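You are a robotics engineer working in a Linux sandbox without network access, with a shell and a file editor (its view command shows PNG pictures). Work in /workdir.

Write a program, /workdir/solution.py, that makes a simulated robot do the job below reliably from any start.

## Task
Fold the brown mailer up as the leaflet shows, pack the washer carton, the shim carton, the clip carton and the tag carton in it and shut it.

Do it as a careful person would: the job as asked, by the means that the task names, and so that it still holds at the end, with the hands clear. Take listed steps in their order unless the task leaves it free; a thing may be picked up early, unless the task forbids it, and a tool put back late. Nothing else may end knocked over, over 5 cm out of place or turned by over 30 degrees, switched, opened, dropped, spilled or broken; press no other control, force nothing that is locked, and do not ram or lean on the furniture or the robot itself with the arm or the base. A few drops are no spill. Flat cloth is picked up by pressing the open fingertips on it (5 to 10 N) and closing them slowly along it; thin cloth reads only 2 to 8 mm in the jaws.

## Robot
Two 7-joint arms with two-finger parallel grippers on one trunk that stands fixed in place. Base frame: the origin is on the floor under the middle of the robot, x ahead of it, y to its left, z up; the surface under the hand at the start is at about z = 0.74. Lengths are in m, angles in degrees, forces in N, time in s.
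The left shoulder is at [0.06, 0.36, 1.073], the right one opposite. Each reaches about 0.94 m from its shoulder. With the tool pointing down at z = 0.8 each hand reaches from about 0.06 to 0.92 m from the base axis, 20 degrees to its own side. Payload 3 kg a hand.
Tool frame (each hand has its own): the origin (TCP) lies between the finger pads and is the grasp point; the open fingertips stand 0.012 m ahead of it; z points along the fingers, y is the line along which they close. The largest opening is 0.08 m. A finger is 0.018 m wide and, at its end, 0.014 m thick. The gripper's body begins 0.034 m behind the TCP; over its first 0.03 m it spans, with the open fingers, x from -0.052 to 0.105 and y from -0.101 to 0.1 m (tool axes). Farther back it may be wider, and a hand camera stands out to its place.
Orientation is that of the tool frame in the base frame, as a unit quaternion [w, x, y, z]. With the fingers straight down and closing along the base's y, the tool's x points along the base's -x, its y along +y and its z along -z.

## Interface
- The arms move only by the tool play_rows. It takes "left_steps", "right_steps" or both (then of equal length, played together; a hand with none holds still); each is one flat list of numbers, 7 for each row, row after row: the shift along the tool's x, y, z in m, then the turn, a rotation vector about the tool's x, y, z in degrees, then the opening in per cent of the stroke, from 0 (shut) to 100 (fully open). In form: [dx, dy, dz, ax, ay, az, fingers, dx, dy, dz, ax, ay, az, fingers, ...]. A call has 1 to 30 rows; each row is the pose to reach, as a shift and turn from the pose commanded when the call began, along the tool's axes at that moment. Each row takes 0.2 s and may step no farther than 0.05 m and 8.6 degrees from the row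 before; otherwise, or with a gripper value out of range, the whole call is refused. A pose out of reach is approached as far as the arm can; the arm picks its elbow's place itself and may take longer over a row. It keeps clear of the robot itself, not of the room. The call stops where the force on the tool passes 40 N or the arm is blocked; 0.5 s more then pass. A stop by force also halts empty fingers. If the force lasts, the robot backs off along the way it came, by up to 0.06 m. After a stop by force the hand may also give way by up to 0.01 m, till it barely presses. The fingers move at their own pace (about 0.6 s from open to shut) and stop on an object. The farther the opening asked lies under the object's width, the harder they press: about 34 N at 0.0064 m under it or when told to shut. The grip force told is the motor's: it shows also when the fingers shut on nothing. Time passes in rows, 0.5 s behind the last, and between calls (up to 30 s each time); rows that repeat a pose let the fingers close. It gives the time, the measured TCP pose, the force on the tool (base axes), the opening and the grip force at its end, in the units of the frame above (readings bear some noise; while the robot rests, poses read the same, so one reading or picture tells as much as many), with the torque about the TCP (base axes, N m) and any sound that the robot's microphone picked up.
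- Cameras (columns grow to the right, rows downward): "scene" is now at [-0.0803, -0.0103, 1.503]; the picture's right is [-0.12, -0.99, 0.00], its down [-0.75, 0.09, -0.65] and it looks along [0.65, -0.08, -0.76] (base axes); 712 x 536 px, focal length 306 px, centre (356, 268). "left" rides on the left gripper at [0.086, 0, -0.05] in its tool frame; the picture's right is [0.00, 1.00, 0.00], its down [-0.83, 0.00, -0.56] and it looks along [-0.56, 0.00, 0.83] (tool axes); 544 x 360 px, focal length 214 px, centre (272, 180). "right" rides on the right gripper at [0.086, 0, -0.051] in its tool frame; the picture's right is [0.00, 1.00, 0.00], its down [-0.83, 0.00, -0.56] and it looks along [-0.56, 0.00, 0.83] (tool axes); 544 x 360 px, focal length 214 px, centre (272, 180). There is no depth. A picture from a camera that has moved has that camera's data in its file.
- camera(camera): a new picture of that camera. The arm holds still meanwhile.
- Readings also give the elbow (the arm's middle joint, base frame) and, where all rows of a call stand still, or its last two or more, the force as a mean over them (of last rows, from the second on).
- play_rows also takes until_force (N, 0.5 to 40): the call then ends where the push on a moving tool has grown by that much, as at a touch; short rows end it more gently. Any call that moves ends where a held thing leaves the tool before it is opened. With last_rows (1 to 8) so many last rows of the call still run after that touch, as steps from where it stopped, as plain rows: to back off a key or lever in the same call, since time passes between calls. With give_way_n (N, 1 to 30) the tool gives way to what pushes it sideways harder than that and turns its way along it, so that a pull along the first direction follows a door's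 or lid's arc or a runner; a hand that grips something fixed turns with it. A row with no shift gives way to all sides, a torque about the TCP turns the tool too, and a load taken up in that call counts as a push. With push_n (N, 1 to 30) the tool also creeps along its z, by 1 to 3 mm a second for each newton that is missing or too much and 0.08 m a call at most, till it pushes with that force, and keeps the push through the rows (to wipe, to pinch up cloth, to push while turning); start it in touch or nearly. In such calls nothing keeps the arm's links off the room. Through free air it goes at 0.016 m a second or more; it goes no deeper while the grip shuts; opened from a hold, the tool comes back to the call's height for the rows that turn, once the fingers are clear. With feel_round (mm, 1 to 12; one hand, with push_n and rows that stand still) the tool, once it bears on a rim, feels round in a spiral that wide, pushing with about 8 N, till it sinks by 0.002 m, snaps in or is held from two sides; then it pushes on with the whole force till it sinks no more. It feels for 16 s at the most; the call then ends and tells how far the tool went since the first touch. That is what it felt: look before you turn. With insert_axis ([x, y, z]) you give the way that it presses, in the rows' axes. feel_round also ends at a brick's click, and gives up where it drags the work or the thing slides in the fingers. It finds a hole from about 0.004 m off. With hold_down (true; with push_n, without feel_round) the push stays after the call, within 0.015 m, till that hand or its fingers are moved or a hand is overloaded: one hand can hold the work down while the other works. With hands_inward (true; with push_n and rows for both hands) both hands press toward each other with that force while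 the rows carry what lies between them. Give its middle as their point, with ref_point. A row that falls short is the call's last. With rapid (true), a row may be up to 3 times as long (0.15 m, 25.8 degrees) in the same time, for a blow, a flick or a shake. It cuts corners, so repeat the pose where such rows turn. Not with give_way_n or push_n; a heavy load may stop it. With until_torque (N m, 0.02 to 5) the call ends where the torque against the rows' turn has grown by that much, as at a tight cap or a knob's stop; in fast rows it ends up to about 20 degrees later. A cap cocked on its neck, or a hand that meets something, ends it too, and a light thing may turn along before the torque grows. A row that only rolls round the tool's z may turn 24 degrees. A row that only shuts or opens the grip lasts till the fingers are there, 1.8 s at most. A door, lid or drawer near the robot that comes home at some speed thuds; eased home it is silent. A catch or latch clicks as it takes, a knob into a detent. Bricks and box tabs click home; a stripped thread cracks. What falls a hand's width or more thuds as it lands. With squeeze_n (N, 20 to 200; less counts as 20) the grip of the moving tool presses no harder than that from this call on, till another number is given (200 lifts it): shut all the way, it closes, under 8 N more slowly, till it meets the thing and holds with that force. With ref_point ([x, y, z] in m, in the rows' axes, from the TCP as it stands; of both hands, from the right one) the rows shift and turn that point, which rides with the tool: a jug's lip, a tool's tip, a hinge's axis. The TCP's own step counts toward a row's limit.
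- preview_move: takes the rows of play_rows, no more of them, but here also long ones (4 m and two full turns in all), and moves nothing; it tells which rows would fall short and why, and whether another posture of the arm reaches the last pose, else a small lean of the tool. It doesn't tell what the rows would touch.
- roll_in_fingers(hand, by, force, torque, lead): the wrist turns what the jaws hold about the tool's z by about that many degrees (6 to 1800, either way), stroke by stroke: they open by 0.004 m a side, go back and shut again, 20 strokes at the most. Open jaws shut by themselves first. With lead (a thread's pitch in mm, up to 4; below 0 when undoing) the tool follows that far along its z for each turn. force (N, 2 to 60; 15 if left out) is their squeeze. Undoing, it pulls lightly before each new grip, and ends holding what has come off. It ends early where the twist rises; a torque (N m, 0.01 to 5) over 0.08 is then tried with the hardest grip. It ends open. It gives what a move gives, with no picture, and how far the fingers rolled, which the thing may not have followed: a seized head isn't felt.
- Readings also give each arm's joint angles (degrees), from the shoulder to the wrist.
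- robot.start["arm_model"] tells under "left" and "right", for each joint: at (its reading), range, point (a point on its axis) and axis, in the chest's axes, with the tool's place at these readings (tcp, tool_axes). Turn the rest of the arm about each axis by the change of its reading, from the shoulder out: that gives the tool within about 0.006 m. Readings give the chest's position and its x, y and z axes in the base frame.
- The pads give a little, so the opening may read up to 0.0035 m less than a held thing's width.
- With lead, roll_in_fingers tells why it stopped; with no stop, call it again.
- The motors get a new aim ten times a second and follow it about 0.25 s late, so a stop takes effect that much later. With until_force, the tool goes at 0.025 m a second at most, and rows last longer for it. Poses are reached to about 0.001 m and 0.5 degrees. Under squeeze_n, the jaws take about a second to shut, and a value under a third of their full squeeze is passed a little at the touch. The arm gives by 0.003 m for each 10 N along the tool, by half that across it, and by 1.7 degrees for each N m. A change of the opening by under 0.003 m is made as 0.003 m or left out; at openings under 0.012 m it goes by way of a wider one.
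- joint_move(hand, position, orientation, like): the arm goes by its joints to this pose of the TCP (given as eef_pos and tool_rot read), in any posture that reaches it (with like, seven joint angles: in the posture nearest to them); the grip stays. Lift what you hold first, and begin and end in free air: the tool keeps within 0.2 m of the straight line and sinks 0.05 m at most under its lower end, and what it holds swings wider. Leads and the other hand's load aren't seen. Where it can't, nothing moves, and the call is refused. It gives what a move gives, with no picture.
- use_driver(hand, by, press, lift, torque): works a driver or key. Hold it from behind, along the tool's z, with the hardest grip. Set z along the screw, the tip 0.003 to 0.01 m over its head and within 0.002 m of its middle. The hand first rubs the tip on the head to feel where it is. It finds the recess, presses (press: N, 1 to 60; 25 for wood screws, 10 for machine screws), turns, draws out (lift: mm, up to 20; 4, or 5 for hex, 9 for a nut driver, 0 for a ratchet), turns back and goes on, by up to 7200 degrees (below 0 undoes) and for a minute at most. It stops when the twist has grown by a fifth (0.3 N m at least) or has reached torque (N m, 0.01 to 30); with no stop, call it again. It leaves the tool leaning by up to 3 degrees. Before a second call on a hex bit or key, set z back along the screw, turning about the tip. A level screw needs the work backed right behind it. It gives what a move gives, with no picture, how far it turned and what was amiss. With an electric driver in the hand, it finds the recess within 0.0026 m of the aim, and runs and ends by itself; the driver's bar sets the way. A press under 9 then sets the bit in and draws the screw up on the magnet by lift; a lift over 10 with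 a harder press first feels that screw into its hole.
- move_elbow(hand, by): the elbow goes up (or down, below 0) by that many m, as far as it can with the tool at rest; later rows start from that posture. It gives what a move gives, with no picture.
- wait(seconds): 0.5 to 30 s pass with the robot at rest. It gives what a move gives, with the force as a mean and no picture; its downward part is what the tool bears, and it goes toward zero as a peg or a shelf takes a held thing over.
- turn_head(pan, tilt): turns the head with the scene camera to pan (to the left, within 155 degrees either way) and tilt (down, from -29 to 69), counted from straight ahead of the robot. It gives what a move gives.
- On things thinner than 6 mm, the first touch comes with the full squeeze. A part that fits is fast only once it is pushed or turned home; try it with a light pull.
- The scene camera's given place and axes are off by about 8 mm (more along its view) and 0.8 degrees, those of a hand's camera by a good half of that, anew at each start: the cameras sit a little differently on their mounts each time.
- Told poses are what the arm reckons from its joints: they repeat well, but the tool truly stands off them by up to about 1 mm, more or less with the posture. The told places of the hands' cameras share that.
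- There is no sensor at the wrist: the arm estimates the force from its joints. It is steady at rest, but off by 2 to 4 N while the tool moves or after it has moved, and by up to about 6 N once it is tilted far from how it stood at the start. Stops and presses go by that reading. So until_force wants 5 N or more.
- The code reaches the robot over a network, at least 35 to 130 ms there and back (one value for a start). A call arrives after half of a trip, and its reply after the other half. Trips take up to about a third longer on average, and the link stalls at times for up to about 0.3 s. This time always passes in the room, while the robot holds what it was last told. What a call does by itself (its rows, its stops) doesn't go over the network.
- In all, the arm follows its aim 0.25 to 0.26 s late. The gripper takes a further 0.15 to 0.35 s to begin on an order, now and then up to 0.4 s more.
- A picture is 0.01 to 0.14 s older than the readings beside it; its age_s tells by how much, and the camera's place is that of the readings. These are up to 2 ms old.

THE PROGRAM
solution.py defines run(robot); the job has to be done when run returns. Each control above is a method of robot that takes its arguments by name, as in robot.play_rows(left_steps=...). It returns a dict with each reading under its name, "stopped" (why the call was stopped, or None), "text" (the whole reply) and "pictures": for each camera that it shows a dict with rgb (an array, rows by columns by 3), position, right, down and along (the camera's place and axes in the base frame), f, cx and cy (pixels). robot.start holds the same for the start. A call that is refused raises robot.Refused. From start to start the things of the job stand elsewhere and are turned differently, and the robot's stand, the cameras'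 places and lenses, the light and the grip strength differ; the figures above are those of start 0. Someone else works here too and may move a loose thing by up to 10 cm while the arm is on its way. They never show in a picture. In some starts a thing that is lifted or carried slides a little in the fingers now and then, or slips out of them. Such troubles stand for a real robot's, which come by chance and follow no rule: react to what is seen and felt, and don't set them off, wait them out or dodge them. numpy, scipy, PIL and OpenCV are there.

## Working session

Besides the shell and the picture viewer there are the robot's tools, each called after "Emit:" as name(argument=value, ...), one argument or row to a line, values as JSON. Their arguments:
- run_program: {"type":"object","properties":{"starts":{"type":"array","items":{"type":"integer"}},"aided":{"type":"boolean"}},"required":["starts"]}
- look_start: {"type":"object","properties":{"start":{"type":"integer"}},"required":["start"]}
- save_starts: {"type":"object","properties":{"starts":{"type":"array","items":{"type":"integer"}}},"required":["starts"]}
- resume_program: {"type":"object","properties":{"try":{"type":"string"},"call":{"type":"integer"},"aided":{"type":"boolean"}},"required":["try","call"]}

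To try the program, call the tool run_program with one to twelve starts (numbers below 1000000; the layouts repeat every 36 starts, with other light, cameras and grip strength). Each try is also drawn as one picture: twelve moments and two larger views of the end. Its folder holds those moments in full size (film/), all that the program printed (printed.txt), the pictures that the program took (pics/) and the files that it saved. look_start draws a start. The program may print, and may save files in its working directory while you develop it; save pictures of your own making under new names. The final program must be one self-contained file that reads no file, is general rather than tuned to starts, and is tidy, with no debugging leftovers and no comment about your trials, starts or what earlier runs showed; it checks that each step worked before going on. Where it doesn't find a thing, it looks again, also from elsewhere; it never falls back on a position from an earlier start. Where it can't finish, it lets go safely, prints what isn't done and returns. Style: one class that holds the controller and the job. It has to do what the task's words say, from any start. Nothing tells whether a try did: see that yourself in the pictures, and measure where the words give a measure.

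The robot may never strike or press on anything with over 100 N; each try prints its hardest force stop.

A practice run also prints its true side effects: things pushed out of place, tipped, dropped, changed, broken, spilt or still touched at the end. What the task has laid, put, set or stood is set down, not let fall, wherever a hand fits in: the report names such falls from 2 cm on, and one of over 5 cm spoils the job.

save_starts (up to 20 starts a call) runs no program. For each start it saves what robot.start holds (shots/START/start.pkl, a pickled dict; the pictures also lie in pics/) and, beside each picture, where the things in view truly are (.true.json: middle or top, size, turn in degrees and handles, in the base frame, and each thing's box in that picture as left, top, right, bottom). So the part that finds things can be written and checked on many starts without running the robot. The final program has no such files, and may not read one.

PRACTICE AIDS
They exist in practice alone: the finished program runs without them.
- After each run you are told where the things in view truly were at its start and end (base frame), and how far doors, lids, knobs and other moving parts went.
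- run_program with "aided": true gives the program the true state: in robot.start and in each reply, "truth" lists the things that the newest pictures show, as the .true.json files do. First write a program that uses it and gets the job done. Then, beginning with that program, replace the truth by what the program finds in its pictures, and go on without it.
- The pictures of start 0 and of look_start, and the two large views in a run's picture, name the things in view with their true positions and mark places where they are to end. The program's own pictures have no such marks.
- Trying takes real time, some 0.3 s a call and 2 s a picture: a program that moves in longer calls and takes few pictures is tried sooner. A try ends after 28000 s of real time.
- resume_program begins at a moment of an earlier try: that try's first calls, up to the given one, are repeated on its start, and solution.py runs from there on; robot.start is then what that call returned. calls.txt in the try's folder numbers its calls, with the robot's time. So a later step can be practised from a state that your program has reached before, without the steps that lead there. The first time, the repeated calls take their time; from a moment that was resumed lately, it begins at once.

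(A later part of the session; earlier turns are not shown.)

Emit:
run_program(
  starts=[137,138,139,140,141,142,143,144,145,146],
  aided=true,
)

```text
start 137: the program ran to its end; ended at 803 s after 416 calls; force stops 0; side effects: none; picture: runs/088_start137/film.png
truly, at the start (base frame, m): brown mailer middle [0.493, -0.096, 0.741], turned -89.0 degrees; washer carton middle [0.396, 0.183, 0.749], turned -150.0 degrees; brown mailer inside top [0.497, -0.096, 0.743], turned -89.0 degrees; shim carton middle [0.454, 0.273, 0.749], turned -65.0 degrees; clip carton middle [0.659, -0.284, 0.749], turned -18.0 degrees; tag carton middle [0.672, -0.363, 0.749], turned 54.0 degrees; brown mailer right outer wall middle [0.496, -0.226, 0.741], turned to -0.0 degrees (shut 90.0, open 0.0); brown mailer right wall top middle [0.497, -0.261, 0.741], turned to 0.0 degrees (shut 90.0, open 0.0); brown mailer right front ear middle [0.407, -0.219, 0.741], turned to -0.0 degrees (shut 90.0, open 0.0); brown mailer right inner wall middle [0.498, -0.295, 0.741], turned to 0.0 degrees (shut 90.0, open 0.0); brown mailer right back ear middle [0.585, -0.215, 0.741], turned to 0.0 degrees (shut 90.0, open 0.0); brown mailer front wall middle [0.403, -0.098, 0.741], turned to 0.0 degrees (shut 90.0, open 0.0); brown mailer left inner wall middle [0.489, 0.103, 0.741], turned to 0.0 degrees (shut 90.0, open 0.0); brown mailer left wall top middle [0.49, 0.069, 0.741], turned to 0.0 degrees (shut 90.0, open 0.0); brown mailer back wall middle [0.584, -0.094, 0.741], turned to -0.0 degrees (shut 90.0, open 0.0); brown mailer left outer wall middle [0.49, 0.034, 0.741], turned to -0.0 degrees (shut 90.0, open 0.0)
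truly, at the end (base frame, m): knurled nut middle [0.488, -0.465, 0.749], turned -90.0 degrees; thick washer middle [0.488, -0.535, 0.744], turned -90.0 degrees; brown mailer right wall top middle [0.446, -0.147, 0.805], turned to 88.8 degrees (shut 90.0, open 0.0); clamp strap middle [0.563, -0.5, 0.746], turned -90.0 degrees; brown mailer right outer wall middle [0.446, -0.15, 0.773], turned to 89.6 degrees (shut 90.0, open 0.0); brown mailer right inner wall middle [0.446, -0.143, 0.774], turned to 90.6 degrees (shut 90.0, open 0.0); brown mailer right lid wing middle [0.448, -0.134, 0.78], turned to 101.5 degrees (shut 90.0, open 0.0); heel block middle [0.648, -0.47, 0.75], turned -90.0 degrees; tee bolt middle [0.648, -0.535, 0.776], turned -90.0 degrees; brown mailer lid middle [0.45, -0.052, 0.803], turned to 91.5 degrees (shut 90.0, open 0.0); die holder middle [0.443, -0.71, 0.749], turned -90.0 degrees; brown mailer left wall top middle [0.451, 0.044, 0.805], turned to 86.3 degrees (shut 90.0, open 0.0); brown mailer tuck flap middle [0.393, -0.05, 0.773], turned to 88.0 degrees (shut 90.0, open 0.0); brown mailer front wall middle [0.389, -0.05, 0.773], turned to 89.7 degrees (shut 90.0, open 0.0)
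truly, parts that move: brown mailer right outer wall turns from 90 (shut) to 0 (open) degrees: -0 at the start, -0.1 to 90.4 on the way, 89.6 at the end; brown mailer right wall top turns from 90 (shut) to 0 (open) degrees: 0 at the start, 0 to 99.2 on the way, 88.8 at the end; brown mailer right front ear turns from 90 (shut) to 0 (open) degrees: -0 at the start, -0 to 151.3 on the way, 89.5 at the end; brown mailer right inner wall turns from 90 (shut) to 0 (open) degrees: 0 at the start, 0 to 115.7 on the way, 90.6 at the end; brown mailer right back ear turns from 90 (shut) to 0 (open) degrees: 0 at the start, -67.6 to 154.6 on the way, 89.5 at the end; brown mailer front wall turns from 90 (shut) to 0 (open) degrees: 0 at the start, 0 to 125 on the way, 89.7 at the end; brown mailer left inner wall turns from 90 (shut) to 0 (open) degrees: 0 at the start, 0 to 112.8 on the way, 93 at the end; brown mailer left wall top turns from 90 (shut) to 0 (open) degrees: 0 at the start, 0 to 99.4 on the way, 86.3 at the end

start 138: the program ran to its end; ended at 788 s after 426 calls; force stops 0; side effects: none; picture: runs/088_start138/film.png
truly, at the start (base frame, m): brown mailer middle [0.569, 0.063, 0.741], turned -67.0 degrees; washer carton middle [0.489, 0.339, 0.749], turned 161.0 degrees; brown mailer inside top [0.572, 0.064, 0.743], turned -67.0 degrees; shim carton middle [0.75, 0.295, 0.749], turned -109.0 degrees; clip carton middle [0.516, -0.238, 0.749], turned -165.0 degrees; tag carton middle [0.77, -0.266, 0.749], turned -141.0 degrees; brown mailer left inner wall middle [0.492, 0.247, 0.741], turned to 0.0 degrees (shut 90.0, open 0.0); brown mailer left wall top middle [0.505, 0.215, 0.741], turned to 0.0 degrees (shut 90.0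, open 0.0); brown mailer right front ear middle [0.533, -0.083, 0.741], turned to -0.0 degrees (shut 90.0, open 0.0); brown mailer left outer wall middle [0.519, 0.183, 0.741], turned to -0.0 degrees (shut 90.0, open 0.0); brown mailer right inner wall middle [0.645, -0.121, 0.741], turned to 0.0 degrees (shut 90.0, open 0.0); brown mailer right wall top middle [0.632, -0.089, 0.741], turned to 0.0 degrees (shut 90.0, open 0.0); brown mailer left back ear middle [0.605, 0.209, 0.741], turned to 0.0 degrees (shut 90.0, open 0.0); brown mailer right outer wall middle [0.619, -0.057, 0.741], turned to -0.0 degrees (shut 90.0, open 0.0); brown mailer left front ear middle [0.44, 0.141, 0.741], turned to -0.0 degrees (shut 90.0, open 0.0); brown mailer left lid wing middle [0.693, 0.234, 0.741], turned to 0.0 degrees (shut 90.0, open 0.0)
truly, at the end (base frame, m): knurled nut middle [0.588, -0.365, 0.749], turned -90.0 degrees; thick washer middle [0.588, -0.435, 0.744], turned -90.0 degrees; brown mailer left wall top middle [0.542, 0.138, 0.805], turned to 87.6 degrees (shut 90.0, open 0.0); die holder middle [0.543, -0.61, 0.749], turned -90.0 degrees; brown mailer left outer wall middle [0.542, 0.141, 0.773], turned to 89.6 degrees (shut 90.0, open 0.0); clamp strap middle [0.663, -0.4, 0.746], turned -90.0 degrees; brown mailer left inner wall middle [0.542, 0.134, 0.774], turned to 91.8 degrees (shut 90.0, open 0.0); brown mailer left lid wing middle [0.544, 0.126, 0.78], turned to 99.3 degrees (shut 90.0, open 0.0)
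truly, parts that move: brown mailer left inner wall turns from 90 (shut) to 0 (open) degrees: 0 at the start, 0 to 112.7 on the way, 91.8 at the end; brown mailer left wall top turns from 90 (shut) to 0 (open) degrees: 0 at the start, 0 to 99.2 on the way, 87.6 at the end; brown mailer right front ear turns from 90 (shut) to 0 (open) degrees: -0 at the start, -0 to 152.4 on the way, 89.5 at the end; brown mailer left outer wall turns from 90 (shut) to 0 (open) degrees: -0 at the start, -0.7 to 90.4 on the way, 89.6 at the end; brown mailer right inner wall turns from 90 (shut) to 0 (open) degrees: 0 at the start, 0 to 109.7 on the way, 90.2 at the end; brown mailer right wall top turns from 90 (shut) to 0 (open) degrees: 0 at the start, -0.3 to 98.7 on the way, 89.2 at the end; brown mailer left back ear turns from 90 (shut) to 0 (open) degrees: 0 at the start, -36.2 to 152.1 on the way, 89.5 at the end; brown mailer right outer wall turns from 90 (shut) to 0 (open) degrees: -0 at the start, -0 to 90.4 on the way, 89.6 at the end

start 139: the program ran to its end; ended at 941 s after 520 calls; force stops 0; side effects: none; picture: runs/088_start139/film.png
truly, at the start (base frame, m): brown mailer middle [0.507, -0.013, 0.741], turned -67.0 degrees; washer carton middle [0.59, 0.32, 0.749], turned 15.0 degrees; brown mailer inside top [0.511, -0.012, 0.743], turned -67.0 degrees; shim carton middle [0.677, 0.304, 0.749], turned -126.0 degrees; clip carton middle [0.755, -0.124, 0.749], turned -135.0 degrees; tag carton middle [0.67, -0.287, 0.749], turned -14.0 degrees; brown mailer right inner wall middle [0.585, -0.197, 0.741], turned to 0.0 degrees (shut 90.0, open 0.0); brown mailer left inner wall middle [0.429, 0.17, 0.741], turned to 0.0 degrees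 (shut 90.0, open 0.0); brown mailer left back ear middle [0.542, 0.133, 0.741], turned to 0.0 degrees (shut 90.0, open 0.0); brown mailer right wall top middle [0.572, -0.165, 0.741], turned to 0.0 degrees (shut 90.0, open 0.0); brown mailer left wall top middle [0.443, 0.138, 0.741], turned to 0.0 degrees (shut 90.0, open 0.0); knurled nut middle [0.488, -0.365, 0.749], turned -90.0 degrees; brown mailer left outer wall middle [0.457, 0.106, 0.741], turned to -0.0 degrees (shut 90.0, open 0.0); brown mailer right outer wall middle [0.558, -0.133, 0.741], turned to -0.0 degrees (shut 90.0, open 0.0); brown mailer right front ear middle [0.473, -0.16, 0.741], turned to -0.0 degrees (shut 90.0, open 0.0); heel block middle [0.648, -0.37, 0.75], turned -90.0 degrees
truly, at the end (base frame, m): knurled nut middle [0.488, -0.365, 0.749], turned -90.0 degrees; thick washer middle [0.488, -0.435, 0.744], turned -90.0 degrees; clamp strap middle [0.563, -0.4, 0.746], turned -90.0 degrees; brown mailer left wall top middle [0.451, 0.131, 0.805], turned to 84.9 degrees (shut 90.0, open 0.0); die holder middle [0.443, -0.61, 0.749], turned -90.0 degrees; brown mailer left outer wall middle [0.451, 0.134, 0.773], turned to 89.6 degrees (shut 90.0, open 0.0); brown mailer left inner wall middle [0.45, 0.127, 0.774], turned to 94.4 degrees (shut 90.0, open 0.0); tee bolt middle [0.648, -0.435, 0.776], turned -90.0 degrees; brown mailer left lid wing middle [0.452, 0.119, 0.78], turned to 100.4 degrees (shut 90.0, open 0.0); heel block middle [0.648, -0.37, 0.75], turned -90.0 degrees; slotted bolster middle [0.589, -0.61, 0.76], turned -90.0 degrees; brown mailer right wall top middle [0.448, -0.059, 0.805], turned to 84.1 degrees (shut 90.0, open 0.0); brown mailer right outer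 wall middle [0.448, -0.063, 0.773], turned to 89.6 degrees (shut 90.0, open 0.0); brown mailer lid middle [0.451, 0.036, 0.803], turned to 91.5 degrees (shut 90.0, open 0.0); brown mailer right inner wall middle [0.448, -0.056, 0.774], turned to 95.2 degrees (shut 90.0, open 0.0); brown mailer right lid wing middle [0.45, -0.048, 0.78], turned to 98.5 degrees (shut 90.0, open 0.0)
truly, parts that move: brown mailer right inner wall turns from 90 (shut) to 0 (open) degrees: 0 at the start, 0 to 119.2 on the way, 95.2 at the end; brown mailer left inner wall turns from 90 (shut) to 0 (open) degrees: 0 at the start, -0.1 to 119.3 on the way, 94.4 at the end; brown mailer left back ear turns from 90 (shut) to 0 (open) degrees: 0 at the start, -38.9 to 155.5 on the way, 89.5 at the end; brown mailer right wall top turns from 90 (shut) to 0 (open) degrees: 0 at the start, 0 to 99.2 on the way, 84.1 at the end; brown mailer left wall top turns from 90 (shut) to 0 (open) degrees: 0 at the start, -0.2 to 99.3 on the way, 84.9 at the end; brown mailer left outer wall turns from 90 (shut) to 0 (open) degrees: -0 at the start, -0.1 to 90.4 on the way, 89.6 at the end; brown mailer right outer wall turns from 90 (shut) to 0 (open) degrees: -0 at the start, -0 to 90.4 on the way, 89.6 at the end; brown mailer right front ear turns from 90 (shut) to 0 (open) degrees: -0 at the start, -0 to 153.3 on the way, 89.5 at the end

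start 140: the program ran to its end; ended at 1011 s after 523 calls; force stops 0; side effects: none; picture: runs/088_start140/film.png
truly, at the start (base frame, m): brown mailer middle [0.552, -0.06, 0.741], turned -122.0 degrees; washer carton middle [0.678, 0.296, 0.749], turned 62.0 degrees; brown mailer inside top [0.556, -0.062, 0.743], turned -122.0 degrees; shim carton middle [0.707, 0.213, 0.749], turned 153.0 degrees; clip carton middle [0.521, -0.32, 0.749], turned -119.0 degrees; tag carton middle [0.72, -0.339, 0.749], turned 77.0 degrees; brown mailer right lid wing middle [0.648, -0.248, 0.741], turned to 0.0 degrees (shut 90.0, open 0.0); brown mailer right back ear middle [0.565, -0.21, 0.741], turned to 0.0 degrees (shut 90.0, open 0.0); knurled nut middle [0.538, -0.415, 0.749], turned -90.0 degrees; brown mailer right wall top middle [0.466, -0.2, 0.741], turned to 0.0 degrees (shut 90.0, open 0.0); brown mailer right outer wall middle [0.484, -0.171, 0.741], turned to -0.0 degrees (shut 90.0, open 0.0); brown mailer right inner wall middle [0.448, -0.23, 0.741], turned to 0.0 degrees (shut 90.0, open 0.0); brown mailer lid middle [0.705, -0.154, 0.741], turned to -0.0 degrees (shut 90.0, open 0.0); heel block middle [0.698, -0.42, 0.75], turned -90.0 degrees; clamp strap middle [0.613, -0.45, 0.746], turned -90.0 degrees; brown mailer back wall middle [0.63, -0.107, 0.741], turned to -0.0 degrees (shut 90.0, open 0.0)
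truly, at the end (base frame, m): knurled nut middle [0.538, -0.415, 0.749], turned -90.0 degrees; thick washer middle [0.538, -0.485, 0.744], turned -90.0 degrees; clamp strap middle [0.613, -0.45, 0.746], turned -90.0 degrees; brown mailer right wall top middle [0.498, -0.1, 0.805], turned to 88.1 degrees (shut 90.0, open 0.0); brown mailer left wall top middle [0.5, 0.091, 0.805], turned to 85.5 degrees (shut 90.0, open 0.0); die holder middle [0.493, -0.66, 0.749], turned -90.0 degrees; brown mailer right outer wall middle [0.497, -0.103, 0.773], turned to 89.6 degrees (shut 90.0, open 0.0); brown mailer right inner wall middle [0.498, -0.096, 0.774], turned to 91.2 degrees (shut 90.0, open 0.0); brown mailer left outer wall middle [0.5, 0.094, 0.773], turned to 89.6 degrees (shut 90.0, open 0.0); brown mailer right lid wing middle [0.499, -0.088, 0.78], turned to 98.7 degrees (shut 90.0, open 0.0); brown mailer left lid wing middle [0.501, 0.078, 0.78], turned to 99.9 degrees (shut 90.0, open 0.0); tee bolt middle [0.698, -0.485, 0.776], turned -90.0 degrees; heel block middle [0.698, -0.42, 0.75], turned -90.0 degrees
truly, parts that move: brown mailer right lid wing turns from 90 (shut) to 0 (open) degrees: 0 at the start, -8.8 to 172 on the way, 98.7 at the end; brown mailer right back ear turns from 90 (shut) to 0 (open) degrees: 0 at the start, -65.4 to 153.2 on the way, 89.5 at the end; brown mailer right wall top turns from 90 (shut) to 0 (open) degrees: 0 at the start, 0 to 99.4 on the way, 88.1 at the end; brown mailer right outer wall turns from 90 (shut) to 0 (open) degrees: -0 at the start, -0 to 90.4 on the way, 89.6 at the end; brown mailer right inner wall turns from 90 (shut) to 0 (open) degrees: 0 at the start, 0 to 110.9 on the way, 91.2 at the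 end; brown mailer lid turns from 90 (shut) to 0 (open) degrees: -0 at the start, -73.7 to 91.5 on the way, 91.5 at the end; brown mailer back wall turns from 90 (shut) to 0 (open) degrees: -0 at the start, -1.3 to 117.2 on the way, 89.9 at the end; brown mailer right front ear turns from 90 (shut) to 0 (open) degrees: -0 at the start, -0 to 151.2 on the way, 89.5 at the end

start 141: the program ran to its end; ended at 907 s after 490 calls; force stops 0; side effects: none; picture: runs/088_start141/film.png
truly, at the start (base frame, m): brown mailer middle [0.562, -0.006, 0.741], turned -94.0 degrees; washer carton middle [0.673, 0.164, 0.749], turned -44.0 degrees; brown mailer inside top [0.566, -0.006, 0.743], turned -94.0 degrees; shim carton middle [0.801, 0.184, 0.749], turned 9.0 degrees; clip carton middle [0.484, -0.295, 0.749], turned 105.0 degrees; tag carton middle [0.739, -0.229, 0.749], turned 7.0 degrees; brown mailer left front ear middle [0.481, 0.121, 0.741], turned to -0.0 degrees (shut 90.0, open 0.0); brown mailer left inner wall middle [0.576, 0.193, 0.741], turned to 0.0 degrees (shut 90.0, open 0.0); brown mailer left wall top middle [0.573, 0.159, 0.741], turned to 0.0 degrees (shut 90.0, open 0.0); brown mailer left outer wall middle [0.571, 0.124, 0.741], turned to -0.0 degrees (shut 90.0, open 0.0); knurled nut middle [0.538, -0.465, 0.749], turned -90.0 degrees; brown mailer right inner wall middle [0.548, -0.205, 0.741], turned to 0.0 degrees (shut 90.0, open 0.0); heel block middle [0.698, -0.47, 0.75], turned -90.0 degrees; clamp strap middle [0.613, -0.5, 0.746], turned -90.0 degrees; brown mailer right wall top middle [0.551, -0.17, 0.741], turned to 0.0 degrees (shut 90.0, open 0.0); brown mailer left back ear middle [0.659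, 0.109, 0.741], turned to -0.0 degrees (shut 90.0, open 0.0)
truly, at the end (base frame, m): knurled nut middle [0.538, -0.465, 0.749], turned -90.0 degrees; thick washer middle [0.538, -0.535, 0.744], turned -90.0 degrees; brown mailer right wall top middle [0.501, -0.142, 0.805], turned to 86.0 degrees (shut 90.0, open 0.0); brown mailer right outer wall middle [0.501, -0.146, 0.773], turned to 89.6 degrees (shut 90.0, open 0.0); clamp strap middle [0.613, -0.5, 0.746], turned -90.0 degrees; brown mailer right inner wall middle [0.501, -0.138, 0.774], turned to 93.4 degrees (shut 90.0, open 0.0); brown mailer right lid wing middle [0.502, -0.13, 0.78], turned to 99.4 degrees (shut 90.0, open 0.0); heel block middle [0.698, -0.47, 0.75], turned -90.0 degrees; brown mailer left wall top middle [0.495, 0.048, 0.805], turned to 85.2 degrees (shut 90.0, open 0.0); brown mailer lid middle [0.5, -0.047, 0.803], turned to 91.5 degrees (shut 90.0, open 0.0); die holder middle [0.493, -0.71, 0.749], turned -90.0 degrees; tee bolt middle [0.698, -0.535, 0.776], turned -90.0 degrees
truly, parts that move: brown mailer left front ear turns from 90 (shut) to 0 (open) degrees: -0 at the start, -0 to 152 on the way, 90 at the end; brown mailer left inner wall turns from 90 (shut) to 0 (open) degrees: 0 at the start, 0 to 119.2 on the way, 94.1 at the end; brown mailer left wall top turns from 90 (shut) to 0 (open) degrees: 0 at the start, 0 to 99.1 on the way, 85.2 at the end; brown mailer left outer wall turns from 90 (shut) to 0 (open) degrees: -0 at the start, -0.1 to 90.4 on the way, 89.6 at the end; brown mailer right inner wall turns from 90 (shut) to 0 (open) degrees: 0 at the start, 0 to 119.3 on the way, 93.4 at the end; brown mailer right wall top turns from 90 (shut) to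 0 (open) degrees: 0 at the start, 0 to 98.9 on the way, 86 at the end; brown mailer left back ear turns from 90 (shut) to 0 (open) degrees: -0 at the start, -37.6 to 151.1 on the way, 89.5 at the end; brown mailer right outer wall turns from 90 (shut) to 0 (open) degrees: -0 at the start, -0.7 to 90.4 on the way, 89.6 at the end

start 142: the program ran to its end; ended at 838 s after 453 calls; force stops 0; side effects: none; picture: runs/088_start142/film.png
truly, at the start (base frame, m): brown mailer middle [0.569, -0.068, 0.741], turned -81.0 degrees; washer carton middle [0.598, 0.258, 0.749], turned -57.0 degrees; brown mailer inside top [0.573, -0.067, 0.743], turned -81.0 degrees; shim carton middle [0.776, 0.22, 0.749], turned 72.0 degrees; clip carton middle [0.495, -0.375, 0.749], turned 31.0 degrees; tag carton middle [0.48, -0.286, 0.749], turned -176.0 degrees; brown mailer right inner wall middle [0.599, -0.265, 0.741], turned to 0.0 degrees (shut 90.0, open 0.0); brown mailer right wall top middle [0.594, -0.231, 0.741], turned to 0.0 degrees (shut 90.0, open 0.0); brown mailer right outer wall middle [0.589, -0.196, 0.741], turned to -0.0 degrees (shut 90.0, open 0.0); brown mailer right front ear middle [0.499, -0.201, 0.741], turned to -0.0 degrees (shut 90.0, open 0.0); brown mailer left inner wall middle [0.539, 0.129, 0.741], turned to 0.0 degrees (shut 90.0, open 0.0); brown mailer left wall top middle [0.544, 0.095, 0.741], turned to 0.0 degrees (shut 90.0, open 0.0); brown mailer right back ear middle [0.676, -0.174, 0.741], turned to 0.0 degrees (shut 90.0, open 0.0); brown mailer left outer wall middle [0.55, 0.061, 0.741], turned to -0.0 degrees (shut 90.0, open 0.0); knurled nut middle [0.588, -0.465, 0.749], turned -90.0 degrees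; brown mailer left back ear middle [0.639, 0.065, 0.741], turned to 0.0 degrees (shut 90.0, open 0.0)
truly, at the end (base frame, m): knurled nut middle [0.588, -0.465, 0.749], turned -90.0 degrees; thick washer middle [0.588, -0.535, 0.744], turned -90.0 degrees; brown mailer right wall top middle [0.558, -0.143, 0.805], turned to 90.3 degrees (shut 90.0, open 0.0); brown mailer right outer wall middle [0.558, -0.146, 0.773], turned to 89.6 degrees (shut 90.0, open 0.0); brown mailer right inner wall middle [0.558, -0.139, 0.773], turned to 89.0 degrees (shut 90.0, open 0.0); brown mailer right lid wing middle [0.559, -0.131, 0.78], turned to 99.9 degrees (shut 90.0, open 0.0); clamp strap middle [0.663, -0.5, 0.746], turned -90.0 degrees
truly, parts that move: brown mailer right inner wall turns from 90 (shut) to 0 (open) degrees: 0 at the start, 0 to 118.2 on the way, 89 at the end; brown mailer right wall top turns from 90 (shut) to 0 (open) degrees: 0 at the start, 0 to 98.5 on the way, 90.3 at the end; brown mailer right outer wall turns from 90 (shut) to 0 (open) degrees: -0 at the start, -0 to 90.4 on the way, 89.6 at the end; brown mailer right front ear turns from 90 (shut) to 0 (open) degrees: -0 at the start, -0 to 152.1 on the way, 89.5 at the end; brown mailer left inner wall turns from 90 (shut) to 0 (open) degrees: 0 at the start, 0 to 119 on the way, 93.3 at the end; brown mailer left wall top turns from 90 (shut) to 0 (open) degrees: 0 at the start, 0 to 99.4 on the way, 86.1 at the end; brown mailer right back ear turns from 90 (shut) to 0 (open) degrees: 0 at the start, -64.4 to 153.9 on the way, 89.5 at the end; brown mailer left outer wall turns from 90 (shut) to 0 (open) degrees: -0 at the start, -0.9 to 90.4 on the way, 89.6 at the end

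start 143: the program ran to its end; ended at 868 s after 477 calls; force stops 0; side effects: none; picture: runs/088_start143/film.png
truly, at the start (base frame, m): brown mailer middle [0.512, -0.067, 0.741], turned -91.0 degrees; washer carton middle [0.43, 0.306, 0.749], turned -19.0 degrees; brown mailer inside top [0.516, -0.067, 0.743], turned -91.0 degrees; shim carton middle [0.653, 0.313, 0.749], turned 29.0 degrees; clip carton middle [0.427, -0.343, 0.749], turned 45.0 degrees; tag carton middle [0.661, -0.352, 0.749], turned -31.0 degrees; brown mailer left inner wall middle [0.516, 0.133, 0.741], turned to 0.0 degrees (shut 90.0, open 0.0); brown mailer left wall top middle [0.515, 0.098, 0.741], turned to 0.0 degrees (shut 90.0, open 0.0); brown mailer left back ear middle [0.604, 0.053, 0.741], turned to 0.0 degrees (shut 90.0, open 0.0); heel block middle [0.648, -0.42, 0.75], turned -90.0 degrees; brown mailer left outer wall middle [0.515, 0.063, 0.741], turned to -0.0 degrees (shut 90.0, open 0.0); brown mailer right inner wall middle [0.509, -0.266, 0.741], turned to 0.0 degrees (shut 90.0, open 0.0); brown mailer right back ear middle [0.599, -0.189, 0.741], turned to 0.0 degrees (shut 90.0, open 0.0); brown mailer right wall top middle [0.509, -0.231, 0.741], turned to 0.0 degrees (shut 90.0, open 0.0); tee bolt middle [0.648, -0.485, 0.776], turned -90.0 degrees; clamp strap middle [0.563, -0.45, 0.746], turned -90.0 degrees
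truly, at the end (base frame, m): knurled nut middle [0.488, -0.415, 0.749], turned -90.0 degrees; thick washer middle [0.488, -0.485, 0.744], turned -90.0 degrees; clamp strap middle [0.563, -0.45, 0.746], turned -90.0 degrees; brown mailer left wall top middle [0.448, 0.096, 0.805], turned to 86.3 degrees (shut 90.0, open 0.0); brown mailer right wall top middle [0.447, -0.094, 0.805], turned to 87.0 degrees (shut 90.0, open 0.0); tee bolt middle [0.648, -0.485, 0.776], turned -90.0 degrees; heel block middle [0.648, -0.42, 0.75], turned -90.0 degrees; die holder middle [0.443, -0.66, 0.749], turned -90.0 degrees; brown mailer left outer wall middle [0.448, 0.099, 0.773], turned to 89.6 degrees (shut 90.0, open 0.0); brown mailer right outer wall middle [0.447, -0.098, 0.773], turned to 89.6 degrees (shut 90.0, open 0.0); brown mailer right inner wall middle [0.447, -0.09, 0.774], turned to 92.3 degrees (shut 90.0, open 0.0); brown mailer left lid wing middle [0.449, 0.084, 0.78], turned to 99.9 degrees (shut 90.0, open 0.0); brown mailer right lid wing middle [0.448, -0.082, 0.78], turned to 100.0 degrees (shut 90.0, open 0.0); slotted bolster middle [0.589, -0.66, 0.76], turned -90.0 degrees
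truly, parts that move: brown mailer left inner wall turns from 90 (shut) to 0 (open) degrees: 0 at the start, 0 to 119.3 on the way, 93 at the end; brown mailer left wall top turns from 90 (shut) to 0 (open) degrees: 0 at the start, 0 to 99.3 on the way, 86.3 at the end; brown mailer left back ear turns from 90 (shut) to 0 (open) degrees: 0 at the start, -37.6 to 152.7 on the way, 89.5 at the end; brown mailer left outer wall turns from 90 (shut) to 0 (open) degrees: -0 at the start, -0.2 to 90.4 on the way, 89.6 at the end; brown mailer right inner wall turns from 90 (shut) to 0 (open) degrees: 0 at the start, 0 to 119.5 on the way, 92.3 at the end; brown mailer right back ear turns from 90 (shut) to 0 (open) degrees: 0 at the start, -65.9 to 156.9 on the way, 89.5 at the end; brown mailer right wall top turns from 90 (shut) to 0 (open) degrees: 0 at the start, 0 to 99.4 on the way, 87 at the end; brown mailer right lid wing turns from 90 (shut) to 0 (open) degrees: 0 at the start, -10.7 to 169.2 on the way, 100 at the end

start 144: the program ran to its end; ended at 831 s after 447 calls; force stops 0; side effects: none; picture: runs/088_start144/film.png
truly, at the start (base frame, m): brown mailer middle [0.487, -0.1, 0.741], turned -85.0 degrees; washer carton middle [0.525, 0.219, 0.749], turned -28.0 degrees; brown mailer inside top [0.491, -0.099, 0.743], turned -85.0 degrees; shim carton middle [0.692, 0.153, 0.749], turned -98.0 degrees; clip carton middle [0.646, -0.391, 0.749], turned -133.0 degrees; tag carton middle [0.691, -0.298, 0.749], turned -19.0 degrees; brown mailer left back ear middle [0.565, 0.029, 0.741], turned to 0.0 degrees (shut 90.0, open 0.0); brown mailer left lid wing middle [0.657, 0.026, 0.741], turned to 0.0 degrees (shut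 90.0, open 0.0); brown mailer left inner wall middle [0.469, 0.099, 0.741], turned to 0.0 degrees (shut 90.0, open 0.0); brown mailer left wall top middle [0.472, 0.065, 0.741], turned to 0.0 degrees (shut 90.0, open 0.0); brown mailer left outer wall middle [0.475, 0.03, 0.741], turned to -0.0 degrees (shut 90.0, open 0.0); brown mailer right inner wall middle [0.505, -0.298, 0.741], turned to 0.0 degrees (shut 90.0, open 0.0); knurled nut middle [0.488, -0.465, 0.749], turned -90.0 degrees; brown mailer lid middle [0.666, -0.084, 0.741], turned to -0.0 degrees (shut 90.0, open 0.0); brown mailer back wall middle [0.577, -0.092, 0.741], turned to -0.0 degrees (shut 90.0, open 0.0); brown mailer right wall top middle [0.502, -0.264, 0.741], turned to 0.0 degrees (shut 90.0, open 0.0)
truly, at the end (base frame, m): knurled nut middle [0.488, -0.465, 0.749], turned -90.0 degrees; thick washer middle [0.488, -0.535, 0.744], turned -90.0 degrees; brown mailer right wall top middle [0.443, -0.143, 0.805], turned to 86.7 degrees (shut 90.0, open 0.0); clamp strap middle [0.563, -0.5, 0.746], turned -90.0 degrees; brown mailer right outer wall middle [0.443, -0.146, 0.773], turned to 89.6 degrees (shut 90.0, open 0.0); brown mailer right inner wall middle [0.443, -0.139, 0.774], turned to 92.7 degrees (shut 90.0, open 0.0); brown mailer right lid wing middle [0.444, -0.131, 0.78], turned to 99.5 degrees (shut 90.0, open 0.0); heel block middle [0.648, -0.47, 0.75], turned -90.0 degrees; tee bolt middle [0.648, -0.535, 0.776], turned -90.0 degrees; brown mailer left wall top middle [0.442, 0.047, 0.805], turned to 85.5 degrees (shut 90.0, open 0.0); brown mailer lid middle [0.444, -0.048, 0.803], turned to 91.5 degrees (shut 90.0, open 0.0); die holder middle [0.443, -0.71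, 0.749], turned -90.0 degrees; brown mailer tuck flap middle [0.387, -0.048, 0.774], turned to 88.1 degrees (shut 90.0, open 0.0); brown mailer front wall middle [0.383, -0.048, 0.773], turned to 89.9 degrees (shut 90.0, open 0.0); brown mailer left outer wall middle [0.442, 0.051, 0.773], turned to 89.6 degrees (shut 90.0, open 0.0)
truly, parts that move: brown mailer left back ear turns from 90 (shut) to 0 (open) degrees: 0 at the start, -35.4 to 152.9 on the way, 89.5 at the end; brown mailer left lid wing turns from 90 (shut) to 0 (open) degrees: 0 at the start, 0 to 168.4 on the way, 99.6 at the end; brown mailer left inner wall turns from 90 (shut) to 0 (open) degrees: 0 at the start, -0.1 to 112.5 on the way, 93.8 at the end; brown mailer left wall top turns from 90 (shut) to 0 (open) degrees: 0 at the start, -0.1 to 99.2 on the way, 85.5 at the end; brown mailer left outer wall turns from 90 (shut) to 0 (open) degrees: -0 at the start, -0 to 90.4 on the way, 89.6 at the end; brown mailer right inner wall turns from 90 (shut) to 0 (open) degrees: 0 at the start, 0 to 113.1 on the way, 92.7 at the end; brown mailer lid turns from 90 (shut) to 0 (open) degrees: -0 at the start, -72.7 to 91.5 on the way, 91.5 at the end; brown mailer back wall turns from 90 (shut) to 0 (open) degrees: -0 at the start, -3.3 to 94.5 on the way, 89.9 at the end

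start 145: the program ran to its end; ended at 999 s after 543 calls; force stops 0; side effects: none; picture: runs/088_start145/film.png
truly, at the start (base frame, m): brown mailer middle [0.471, -0.068, 0.741], turned -81.0 degrees; washer carton middle [0.541, 0.259, 0.749], turned -9.0 degrees; brown mailer inside top [0.475, -0.067, 0.743], turned -81.0 degrees; shim carton middle [0.729, 0.132, 0.749], turned 34.0 degrees; clip carton middle [0.507, -0.363, 0.749], turned 49.0 degrees; tag carton middle [0.604, -0.283, 0.749], turned 141.0 degrees; brown mailer right inner wall middle [0.503, -0.264, 0.741], turned to 0.0 degrees (shut 90.0, open 0.0); brown mailer right wall top middle [0.497, -0.23, 0.741], turned to 0.0 degrees (shut 90.0, open 0.0); brown mailer right outer wall middle [0.492, -0.196, 0.741], turned to -0.0 degrees (shut 90.0, open 0.0); brown mailer right back ear middle [0.579, -0.173, 0.741], turned to 0.0 degrees (shut 90.0, open 0.0); knurled nut middle [0.488, -0.465, 0.749], turned -90.0 degrees; heel block middle [0.648, -0.47, 0.75], turned -90.0 degrees; clamp strap middle [0.563, -0.5, 0.746], turned -90.0 degrees; brown mailer right front ear middle [0.402, -0.201, 0.741], turned to -0.0 degrees (shut 90.0, open 0.0); brown mailer left inner wall middle [0.44, 0.129, 0.741], turned to 0.0 degrees (shut 90.0, open 0.0); brown mailer left back ear middle [0.54, 0.066, 0.741], turned to 0.0 degrees (shut 90.0, open 0.0)
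truly, at the end (base frame, m): knurled nut middle [0.488, -0.465, 0.749], turned -90.0 degrees; thick washer middle [0.488, -0.535, 0.744], turned -90.0 degrees; clamp strap middle [0.563, -0.5, 0.746], turned -90.0 degrees; brown mailer right wall top middle [0.447, -0.129, 0.805], turned to 87.6 degrees (shut 90.0, open 0.0); brown mailer right outer wall middle [0.447, -0.132, 0.773], turned to 89.6 degrees (shut 90.0, open 0.0); brown mailer right inner wall middle [0.447, -0.125, 0.774], turned to 91.7 degrees (shut 90.0, open 0.0); brown mailer right lid wing middle [0.448, -0.117, 0.78], turned to 98.7 degrees (shut 90.0, open 0.0); heel block middle [0.648, -0.47, 0.75], turned -90.0 degrees; tee bolt middle [0.648, -0.535, 0.776], turned -90.0 degrees; brown mailer left wall top middle [0.441, 0.061, 0.805], turned to 86.5 degrees (shut 90.0, open 0.0); die holder middle [0.443, -0.71, 0.749], turned -90.0 degrees; brown mailer left outer wall middle [0.441, 0.064, 0.773], turned to 89.6 degrees (shut 90.0, open 0.0); brown mailer left inner wall middle [0.441, 0.057, 0.774], turned to 92.8 degrees (shut 90.0, open 0.0); brown mailer left lid wing middle [0.443, 0.049, 0.78], turned to 99.7 degrees (shut 90.0, open 0.0); brown mailer lid middle [0.446, -0.034, 0.803], turned to 91.5 degrees (shut 90.0, open 0.0)
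truly, parts that move: brown mailer right inner wall turns from 90 (shut) to 0 (open) degrees: 0 at the start, 0 to 112.6 on the way, 91.7 at the end; brown mailer right wall top turns from 90 (shut) to 0 (open) degrees: 0 at the start, 0 to 97.8 on the way, 87.6 at the end; brown mailer right outer wall turns from 90 (shut) to 0 (open) degrees: -0 at the start, -0 to 90.4 on the way, 89.6 at the end; brown mailer right back ear turns from 90 (shut) to 0 (open) degrees: 0 at the start, -63 to 157 on the way, 89.5 at the end; brown mailer right front ear turns from 90 (shut) to 0 (open) degrees: -0 at the start, -0 to 156.7 on the way, 89.5 at the end; brown mailer left inner wall turns from 90 (shut) to 0 (open) degrees: 0 at the start, 0 to 110.6 on the way, 92.8 at the end; brown mailer left back ear turns from 90 (shut) to 0 (open) degrees: 0 at the start, -34 to 152.5 on the way, 89.5 at the end; brown mailer right lid wing turns from 90 (shut) to 0 (open) degrees: 0 at the start, -9.5 to 168.8 on the way, 98.7 at the end

start 146: the program ran to its end; ended at 931 s after 502 calls; force stops 0; side effects: none; picture: runs/088_start146/film.png
truly, at the start (base frame, m): brown mailer middle [0.578, -0.107, 0.741], turned -112.0 degrees; washer carton middle [0.46, 0.239, 0.749], turned 35.0 degrees; brown mailer inside top [0.581, -0.109, 0.743], turned -112.0 degrees; shim carton middle [0.552, 0.216, 0.749], turned -170.0 degrees; clip carton middle [0.528, -0.395, 0.749], turned -3.0 degrees; tag carton middle [0.659, -0.374, 0.749], turned -87.0 degrees; brown mailer left inner wall middle [0.651, 0.078, 0.741], turned to 0.0 degrees (shut 90.0, open 0.0); brown mailer right back ear middle [0.616, -0.253, 0.741], turned to 0.0 degrees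 (shut 90.0, open 0.0); brown mailer right inner wall middle [0.505, -0.292, 0.741], turned to 0.0 degrees (shut 90.0, open 0.0); knurled nut middle [0.538, -0.465, 0.749], turned -90.0 degrees; brown mailer left wall top middle [0.638, 0.046, 0.741], turned to 0.0 degrees (shut 90.0, open 0.0); brown mailer right wall top middle [0.517, -0.26, 0.741], turned to 0.0 degrees (shut 90.0, open 0.0); brown mailer right lid wing middle [0.705, -0.276, 0.741], turned to 0.0 degrees (shut 90.0, open 0.0); brown mailer left front ear middle [0.539, 0.038, 0.741], turned to -0.0 degrees (shut 90.0, open 0.0); brown mailer right outer wall middle [0.53, -0.228, 0.741], turned to -0.0 degrees (shut 90.0, open 0.0); clamp strap middle [0.613, -0.5, 0.746], turned -90.0 degrees
truly, at the end (base frame, m): knurled nut middle [0.538, -0.465, 0.749], turned -90.0 degrees; thick washer middle [0.538, -0.535, 0.744], turned -90.0 degrees; brown mailer right wall top middle [0.5, -0.145, 0.805], turned to 86.1 degrees (shut 90.0, open 0.0); brown mailer right outer wall middle [0.5, -0.148, 0.773], turned to 89.6 degrees (shut 90.0, open 0.0); clamp strap middle [0.613, -0.5, 0.746], turned -90.0 degrees; brown mailer right inner wall middle [0.5, -0.141, 0.774], turned to 93.3 degrees (shut 90.0, open 0.0); brown mailer right lid wing middle [0.502, -0.133, 0.78], turned to 99.8 degrees (shut 90.0, open 0.0); heel block middle [0.698, -0.47, 0.75], turned -90.0 degrees; brown mailer lid middle [0.502, -0.05, 0.803], turned to 91.5 degrees (shut 90.0, open 0.0); die holder middle [0.493, -0.71, 0.749], turned -90.0 degrees; brown mailer left wall top middle [0.5, 0.045, 0.805], turned to 85.3 degrees (shut 90.0, open 0.0); tee bolt middle [0.698, -0.535, 0.776], turned -90.0 degrees
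truly, parts that move: brown mailer left inner wall turns from 90 (shut) to 0 (open) degrees: 0 at the start, -0.1 to 118.5 on the way, 94.1 at the end; brown mailer right back ear turns from 90 (shut) to 0 (open) degrees: 0 at the start, -67.2 to 156.5 on the way, 89.5 at the end; brown mailer right inner wall turns from 90 (shut) to 0 (open) degrees: 0 at the start, 0 to 115.5 on the way, 93.3 at the end; brown mailer left wall top turns from 90 (shut) to 0 (open) degrees: 0 at the start, -0.1 to 99.2 on the way, 85.3 at the end; brown mailer right wall top turns from 90 (shut) to 0 (open) degrees: 0 at the start, 0 to 99.1 on the way, 86.1 at the end; brown mailer right lid wing turns from 90 (shut) to 0 (open) degrees: 0 at the start, -10 to 168.8 on the way, 99.8 at the end; brown mailer left front ear turns from 90 (shut) to 0 (open) degrees: -0 at the start, -0 to 153 on the way, 89.5 at the end; brown mailer right outer wall turns from 90 (shut) to 0 (open) degrees: -0 at the start, -0.4 to 90.4 on the way, 89.6 at the end
```

```bash
cd /workdir; cat sm.sh; sh sm.sh 10 150; python3 lk.py 088
```

```text
# sm.sh N [width]: anomalies of the last N runs
for D in $(ls -d /workdir/runs/* | tail -${1:-1}); do echo "== $(basename $D) $(tail -1 $D/calls.txt)"; python3 /workdir/sm.py $D ${2:-150}; done
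== 088_start137 416 802.9 s joint_move
lock1 #160 True rwt=90 | lock-1 #219 True lwt=88 rwt=90 | w#249c[-35,20,12]0 | s#267c[-37,-24,12]-1 | c#287c[35,21,12]-0 | t#305c[36,-23,12]-0 | read wing- 93/101 | shut #396  | shut #403 llw=101 l=92 rlw=102 tf=88 | read lid 86/92 | read lid 90/92 | The mailer is packed and shut.
  least agree 46
== 088_start138 426 788.4 s joint_move
lock1 #168 True rwt=90 | lock-1 #228 True lwt=90 rwt=90 | w#257c[-35,18,12]0 | s#275c[-35,-23,12]1 | c#294c[38,21,12]-0 | t#312c[34,-21,12]-0 | shut #405  | shut #412 llw=99 l=92 tf=88 | read lid 86/92 | read lid 90/92 | The mailer is packed and shut.
  least agree 40
== 088_start139 520 941.2 s joint_move
lock1 #148 True rwt=88 | lock-1 #208 True lwt=88 rwt=88 |    note #226 pick_up: {'stopped in row 4 (left hand)': "changed by as much as was asked; the commanded pose now lies on the row's line, as far along a | w#227c[-343,59,9]89 | spot washer 0.19 traced [62.7 -6.3] 2 | w#232c[-343,59,9]89 | w#253c[-177,7,9]-0 | w#287c[-175,-8,9]3 | w#319c[-36,21,12]0 | s#337c[-35,-25,12]-1 | c#371c[35,18,12]-1 | t#390c[35,-24,12]0 | shut #500  | shut #507 llw=100 l=92 rlw=98 tf=88 | read lid 86/92 | read lid 90/92 | The mailer is packed and shut.
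  least agree 55
== 088_start140 523 1010.9 s joint_move
lock1 #163 True rwt=90 | lock-1 #238 False lwt=70 rwt=90 | lock-1 #275 False lwt=53 rwt=90 | lock-1 #293 True lwt=88 rwt=90 | w#323c[-34,19,12]0 | s#356c[-34,-22,12]-0 | c#375c[35,19,12]-0 | t#393c[34,-22,12]-0 | shut #504  | shut #510 llw=100 l=92 rlw=99 tf=88 | read lid 86/92 | read lid 90/92 | The mailer is packed and shut.
  least agree 46
== 088_start141 490 906.8 s joint_move
spot clip 0.13 traced [ 39.5 -46.9] -3 | lock1 #198 True rwt=89 | lock-1 #258 True lwt=89 rwt=89 | w#288c[-34,21,12]0 | s#307c[-34,-25,12]-1 | c#326c[37,19,12]0 |    note #352 carry: {'stopped in row 13 (right hand)': "changed by as much as was asked; the commanded pose now lies on the row's line, as far along a | t#360c[36,-25,12]1 | shut #470  | shut #477 llw=100 l=92 rlw=99 tf=88 | read lid 86/92 | read lid 89/92 | The mailer is packed and shut.
  least agree 50
== 088_start142 453 837.6 s joint_move
lock1 #186 True rwt=91 | lock-1 #254 True lwt=89 rwt=91 | w#283c[-35,21,12]1 | s#301c[-35,-23,12]0 | c#321c[37,25,12]-1 | t#339c[35,-22,12]0 | shut #432  | shut #439 llw=100 l=92 rlw=100 tf=88 | read lid 86/92 | read lid 89/92 | The mailer is packed and shut.
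  least agree 48
== 088_start143 477 868.2 s joint_move
lock1 #175 True rwt=88 | lock-1 #239 True lwt=89 rwt=88 | w#268c[-35,20,12]1 | s#289c[-309,214,9]-84 | s#308c[-35,-25,12]0 | c#329c[271,-2,9]-2 | c#346c[37,19,12]0 | t#365c[37,-25,12]0 | shut #457  | shut #464 llw=100 l=92 tf=88 | read lid 86/92 | read lid 89/92 | The mailer is packed and shut.
  least agree 41
== 088_start144 447 830.9 s joint_move
lock1 #159 True rwt=88 | lock-1 #215 True lwt=88 rwt=88 | spot washer 0.17 traced [82.7 61.4] -1 | w#231c[-280,16,9]88 | w#250c[-36,20,12]0 | s#283c[-35,-22,12]1 | c#302c[36,18,12]0 | t#336c[36,-27,12]0 | shut #427  | shut #434 llw=100 l=92 rlw=100 tf=88 | read lid 86/92 | read lid 89/92 | The mailer is packed and shut.
  least agree 35
== 088_start145 542 999.0 s joint_move
lock1 #193 False rwt=70 | lock1 #223 True rwt=90 | lock-1 #279 True lwt=89 rwt=90 | w#309c[-35,20,12]1 | Setback: joint_move was refused: it found no way there; nothing moved ['packing', 'stow', 'pick_up', 'travel', 'swing', 'call', 'call'] | 606 #337 recover[]->None | m[1, -2, 1] -0 t0 lbe=90 liw=90 low=90 lwt=89 rbe=90 riw=91 row=90 rwt=89 | s#360c[-255,296,9]-10 | s#378c[-35,-24,12]-0 |    note #389 carry: {'stopped in row 13 (right hand)': "changed by as much as was asked; the commanded pose now lies on the row's line, as far along a | c#397c[36,21,12]-0 | t#431c[35,-25,12]1 | shut #523  | shut #530 llw=100 l=92 rlw=99 tf=88 | read lid 86/92 | read lid 90/92 | The mailer is packed and shut.
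  least agree 45
== 088_start146 502 930.7 s joint_move
lock1 #176 True rwt=88 | lock-1 #232 True lwt=89 rwt=88 | w#262c[-35,19,12]0 | s#280c[-35,-20,12]0 | c#299c[35,21,12]1 | t#320c[332,170,9]83 | t#340c[178,-3,9]0 | t#372c[37,-23,12]-1 | shut #482  | shut #489 llw=98 l=92 rlw=100 tf=88 | read lid 86/92 | read lid 90/92 | The mailer is packed and shut.
  least agree 46
088 145 s1 m [1, -1, 4] H -4 G 21 k 4 tab 82.8 g 15.1 n 6 False
088 142 s1 m [-1, 0, 6] H 1 G 30 k 4 tab 83.9 g 14.4 n 3 
088 140 s-1 m [0, -1, 2] H -3 G 20 k 4 tab 84.0 g 15.0 n 7 False
088 139 s1 m [-1, 1, 3] H 0 G 32 k 4 tab 84.2 g 14.4 n 1 
088 143 s1 m [1, 1, 3] H -2 G 32 k 4 tab 84.6 g 14.1 n 2 
088 139 s-1 m [0, 0, 2] H -2 G 32 k 4 tab 84.7 g 14.4 n 2 
088 141 s1 m [0, 1, 2] H -4 G 32 k 4 tab 84.8 g 14.3 n 3 
088 140 s1 m [-2, 0, 3] H 3 G 20 k 4 tab 84.9 g 15.0 n 2 
088 143 s-1 m [1, -1, 3] H 0 G 30 k 4 tab 84.9 g 14.1 n 3 
088 144 s1 m [0, 1, 3] H -3 G 20 k 4 tab 84.9 g 13.6 n 3 
088 141 s-1 m [0, 1, 2] H 1 G 32 k 4 tab 85.0 g 14.3 n 2 
088 146 s-1 m [0, 0, 2] H -5 G 25 k 4 tab 85.7 g 14.4 n 1 
088 142 s-1 m [2, 0, 3] H 2 G 30 k 4 tab 85.8 g 14.4 n 4 
088 146 s1 m [0, 1, 2] H 0 G 30 k 4 tab 86.3 g 14.3 n 1 
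088 137 s1 m [-1, -1, 3] H 0 G 24 k 4 tab 87.5 g 14.4 n 1 
088 138 s-1 m [1, 0, 4] H 3 G 22 k 4 tab 87.9 g 14.8 n 2 
088 138 s1 m [1, 0, 4] H -5 G 18 k 4 tab 90.0 g 14.2 n 2 
088 144 s-1 m [1, -1, 2] H -1 G 20 k 4 tab 90.0 g 14.3 n 1 
088 145 s-1 m [-2, -1, 4] H -4 G 17 k 4 tab 90.0 g 14.2 n 1 
088 137 s-1 m [0, 0, 2] H -1 G 19 k 4 tab 90.1 g 14.4 n 1 
```

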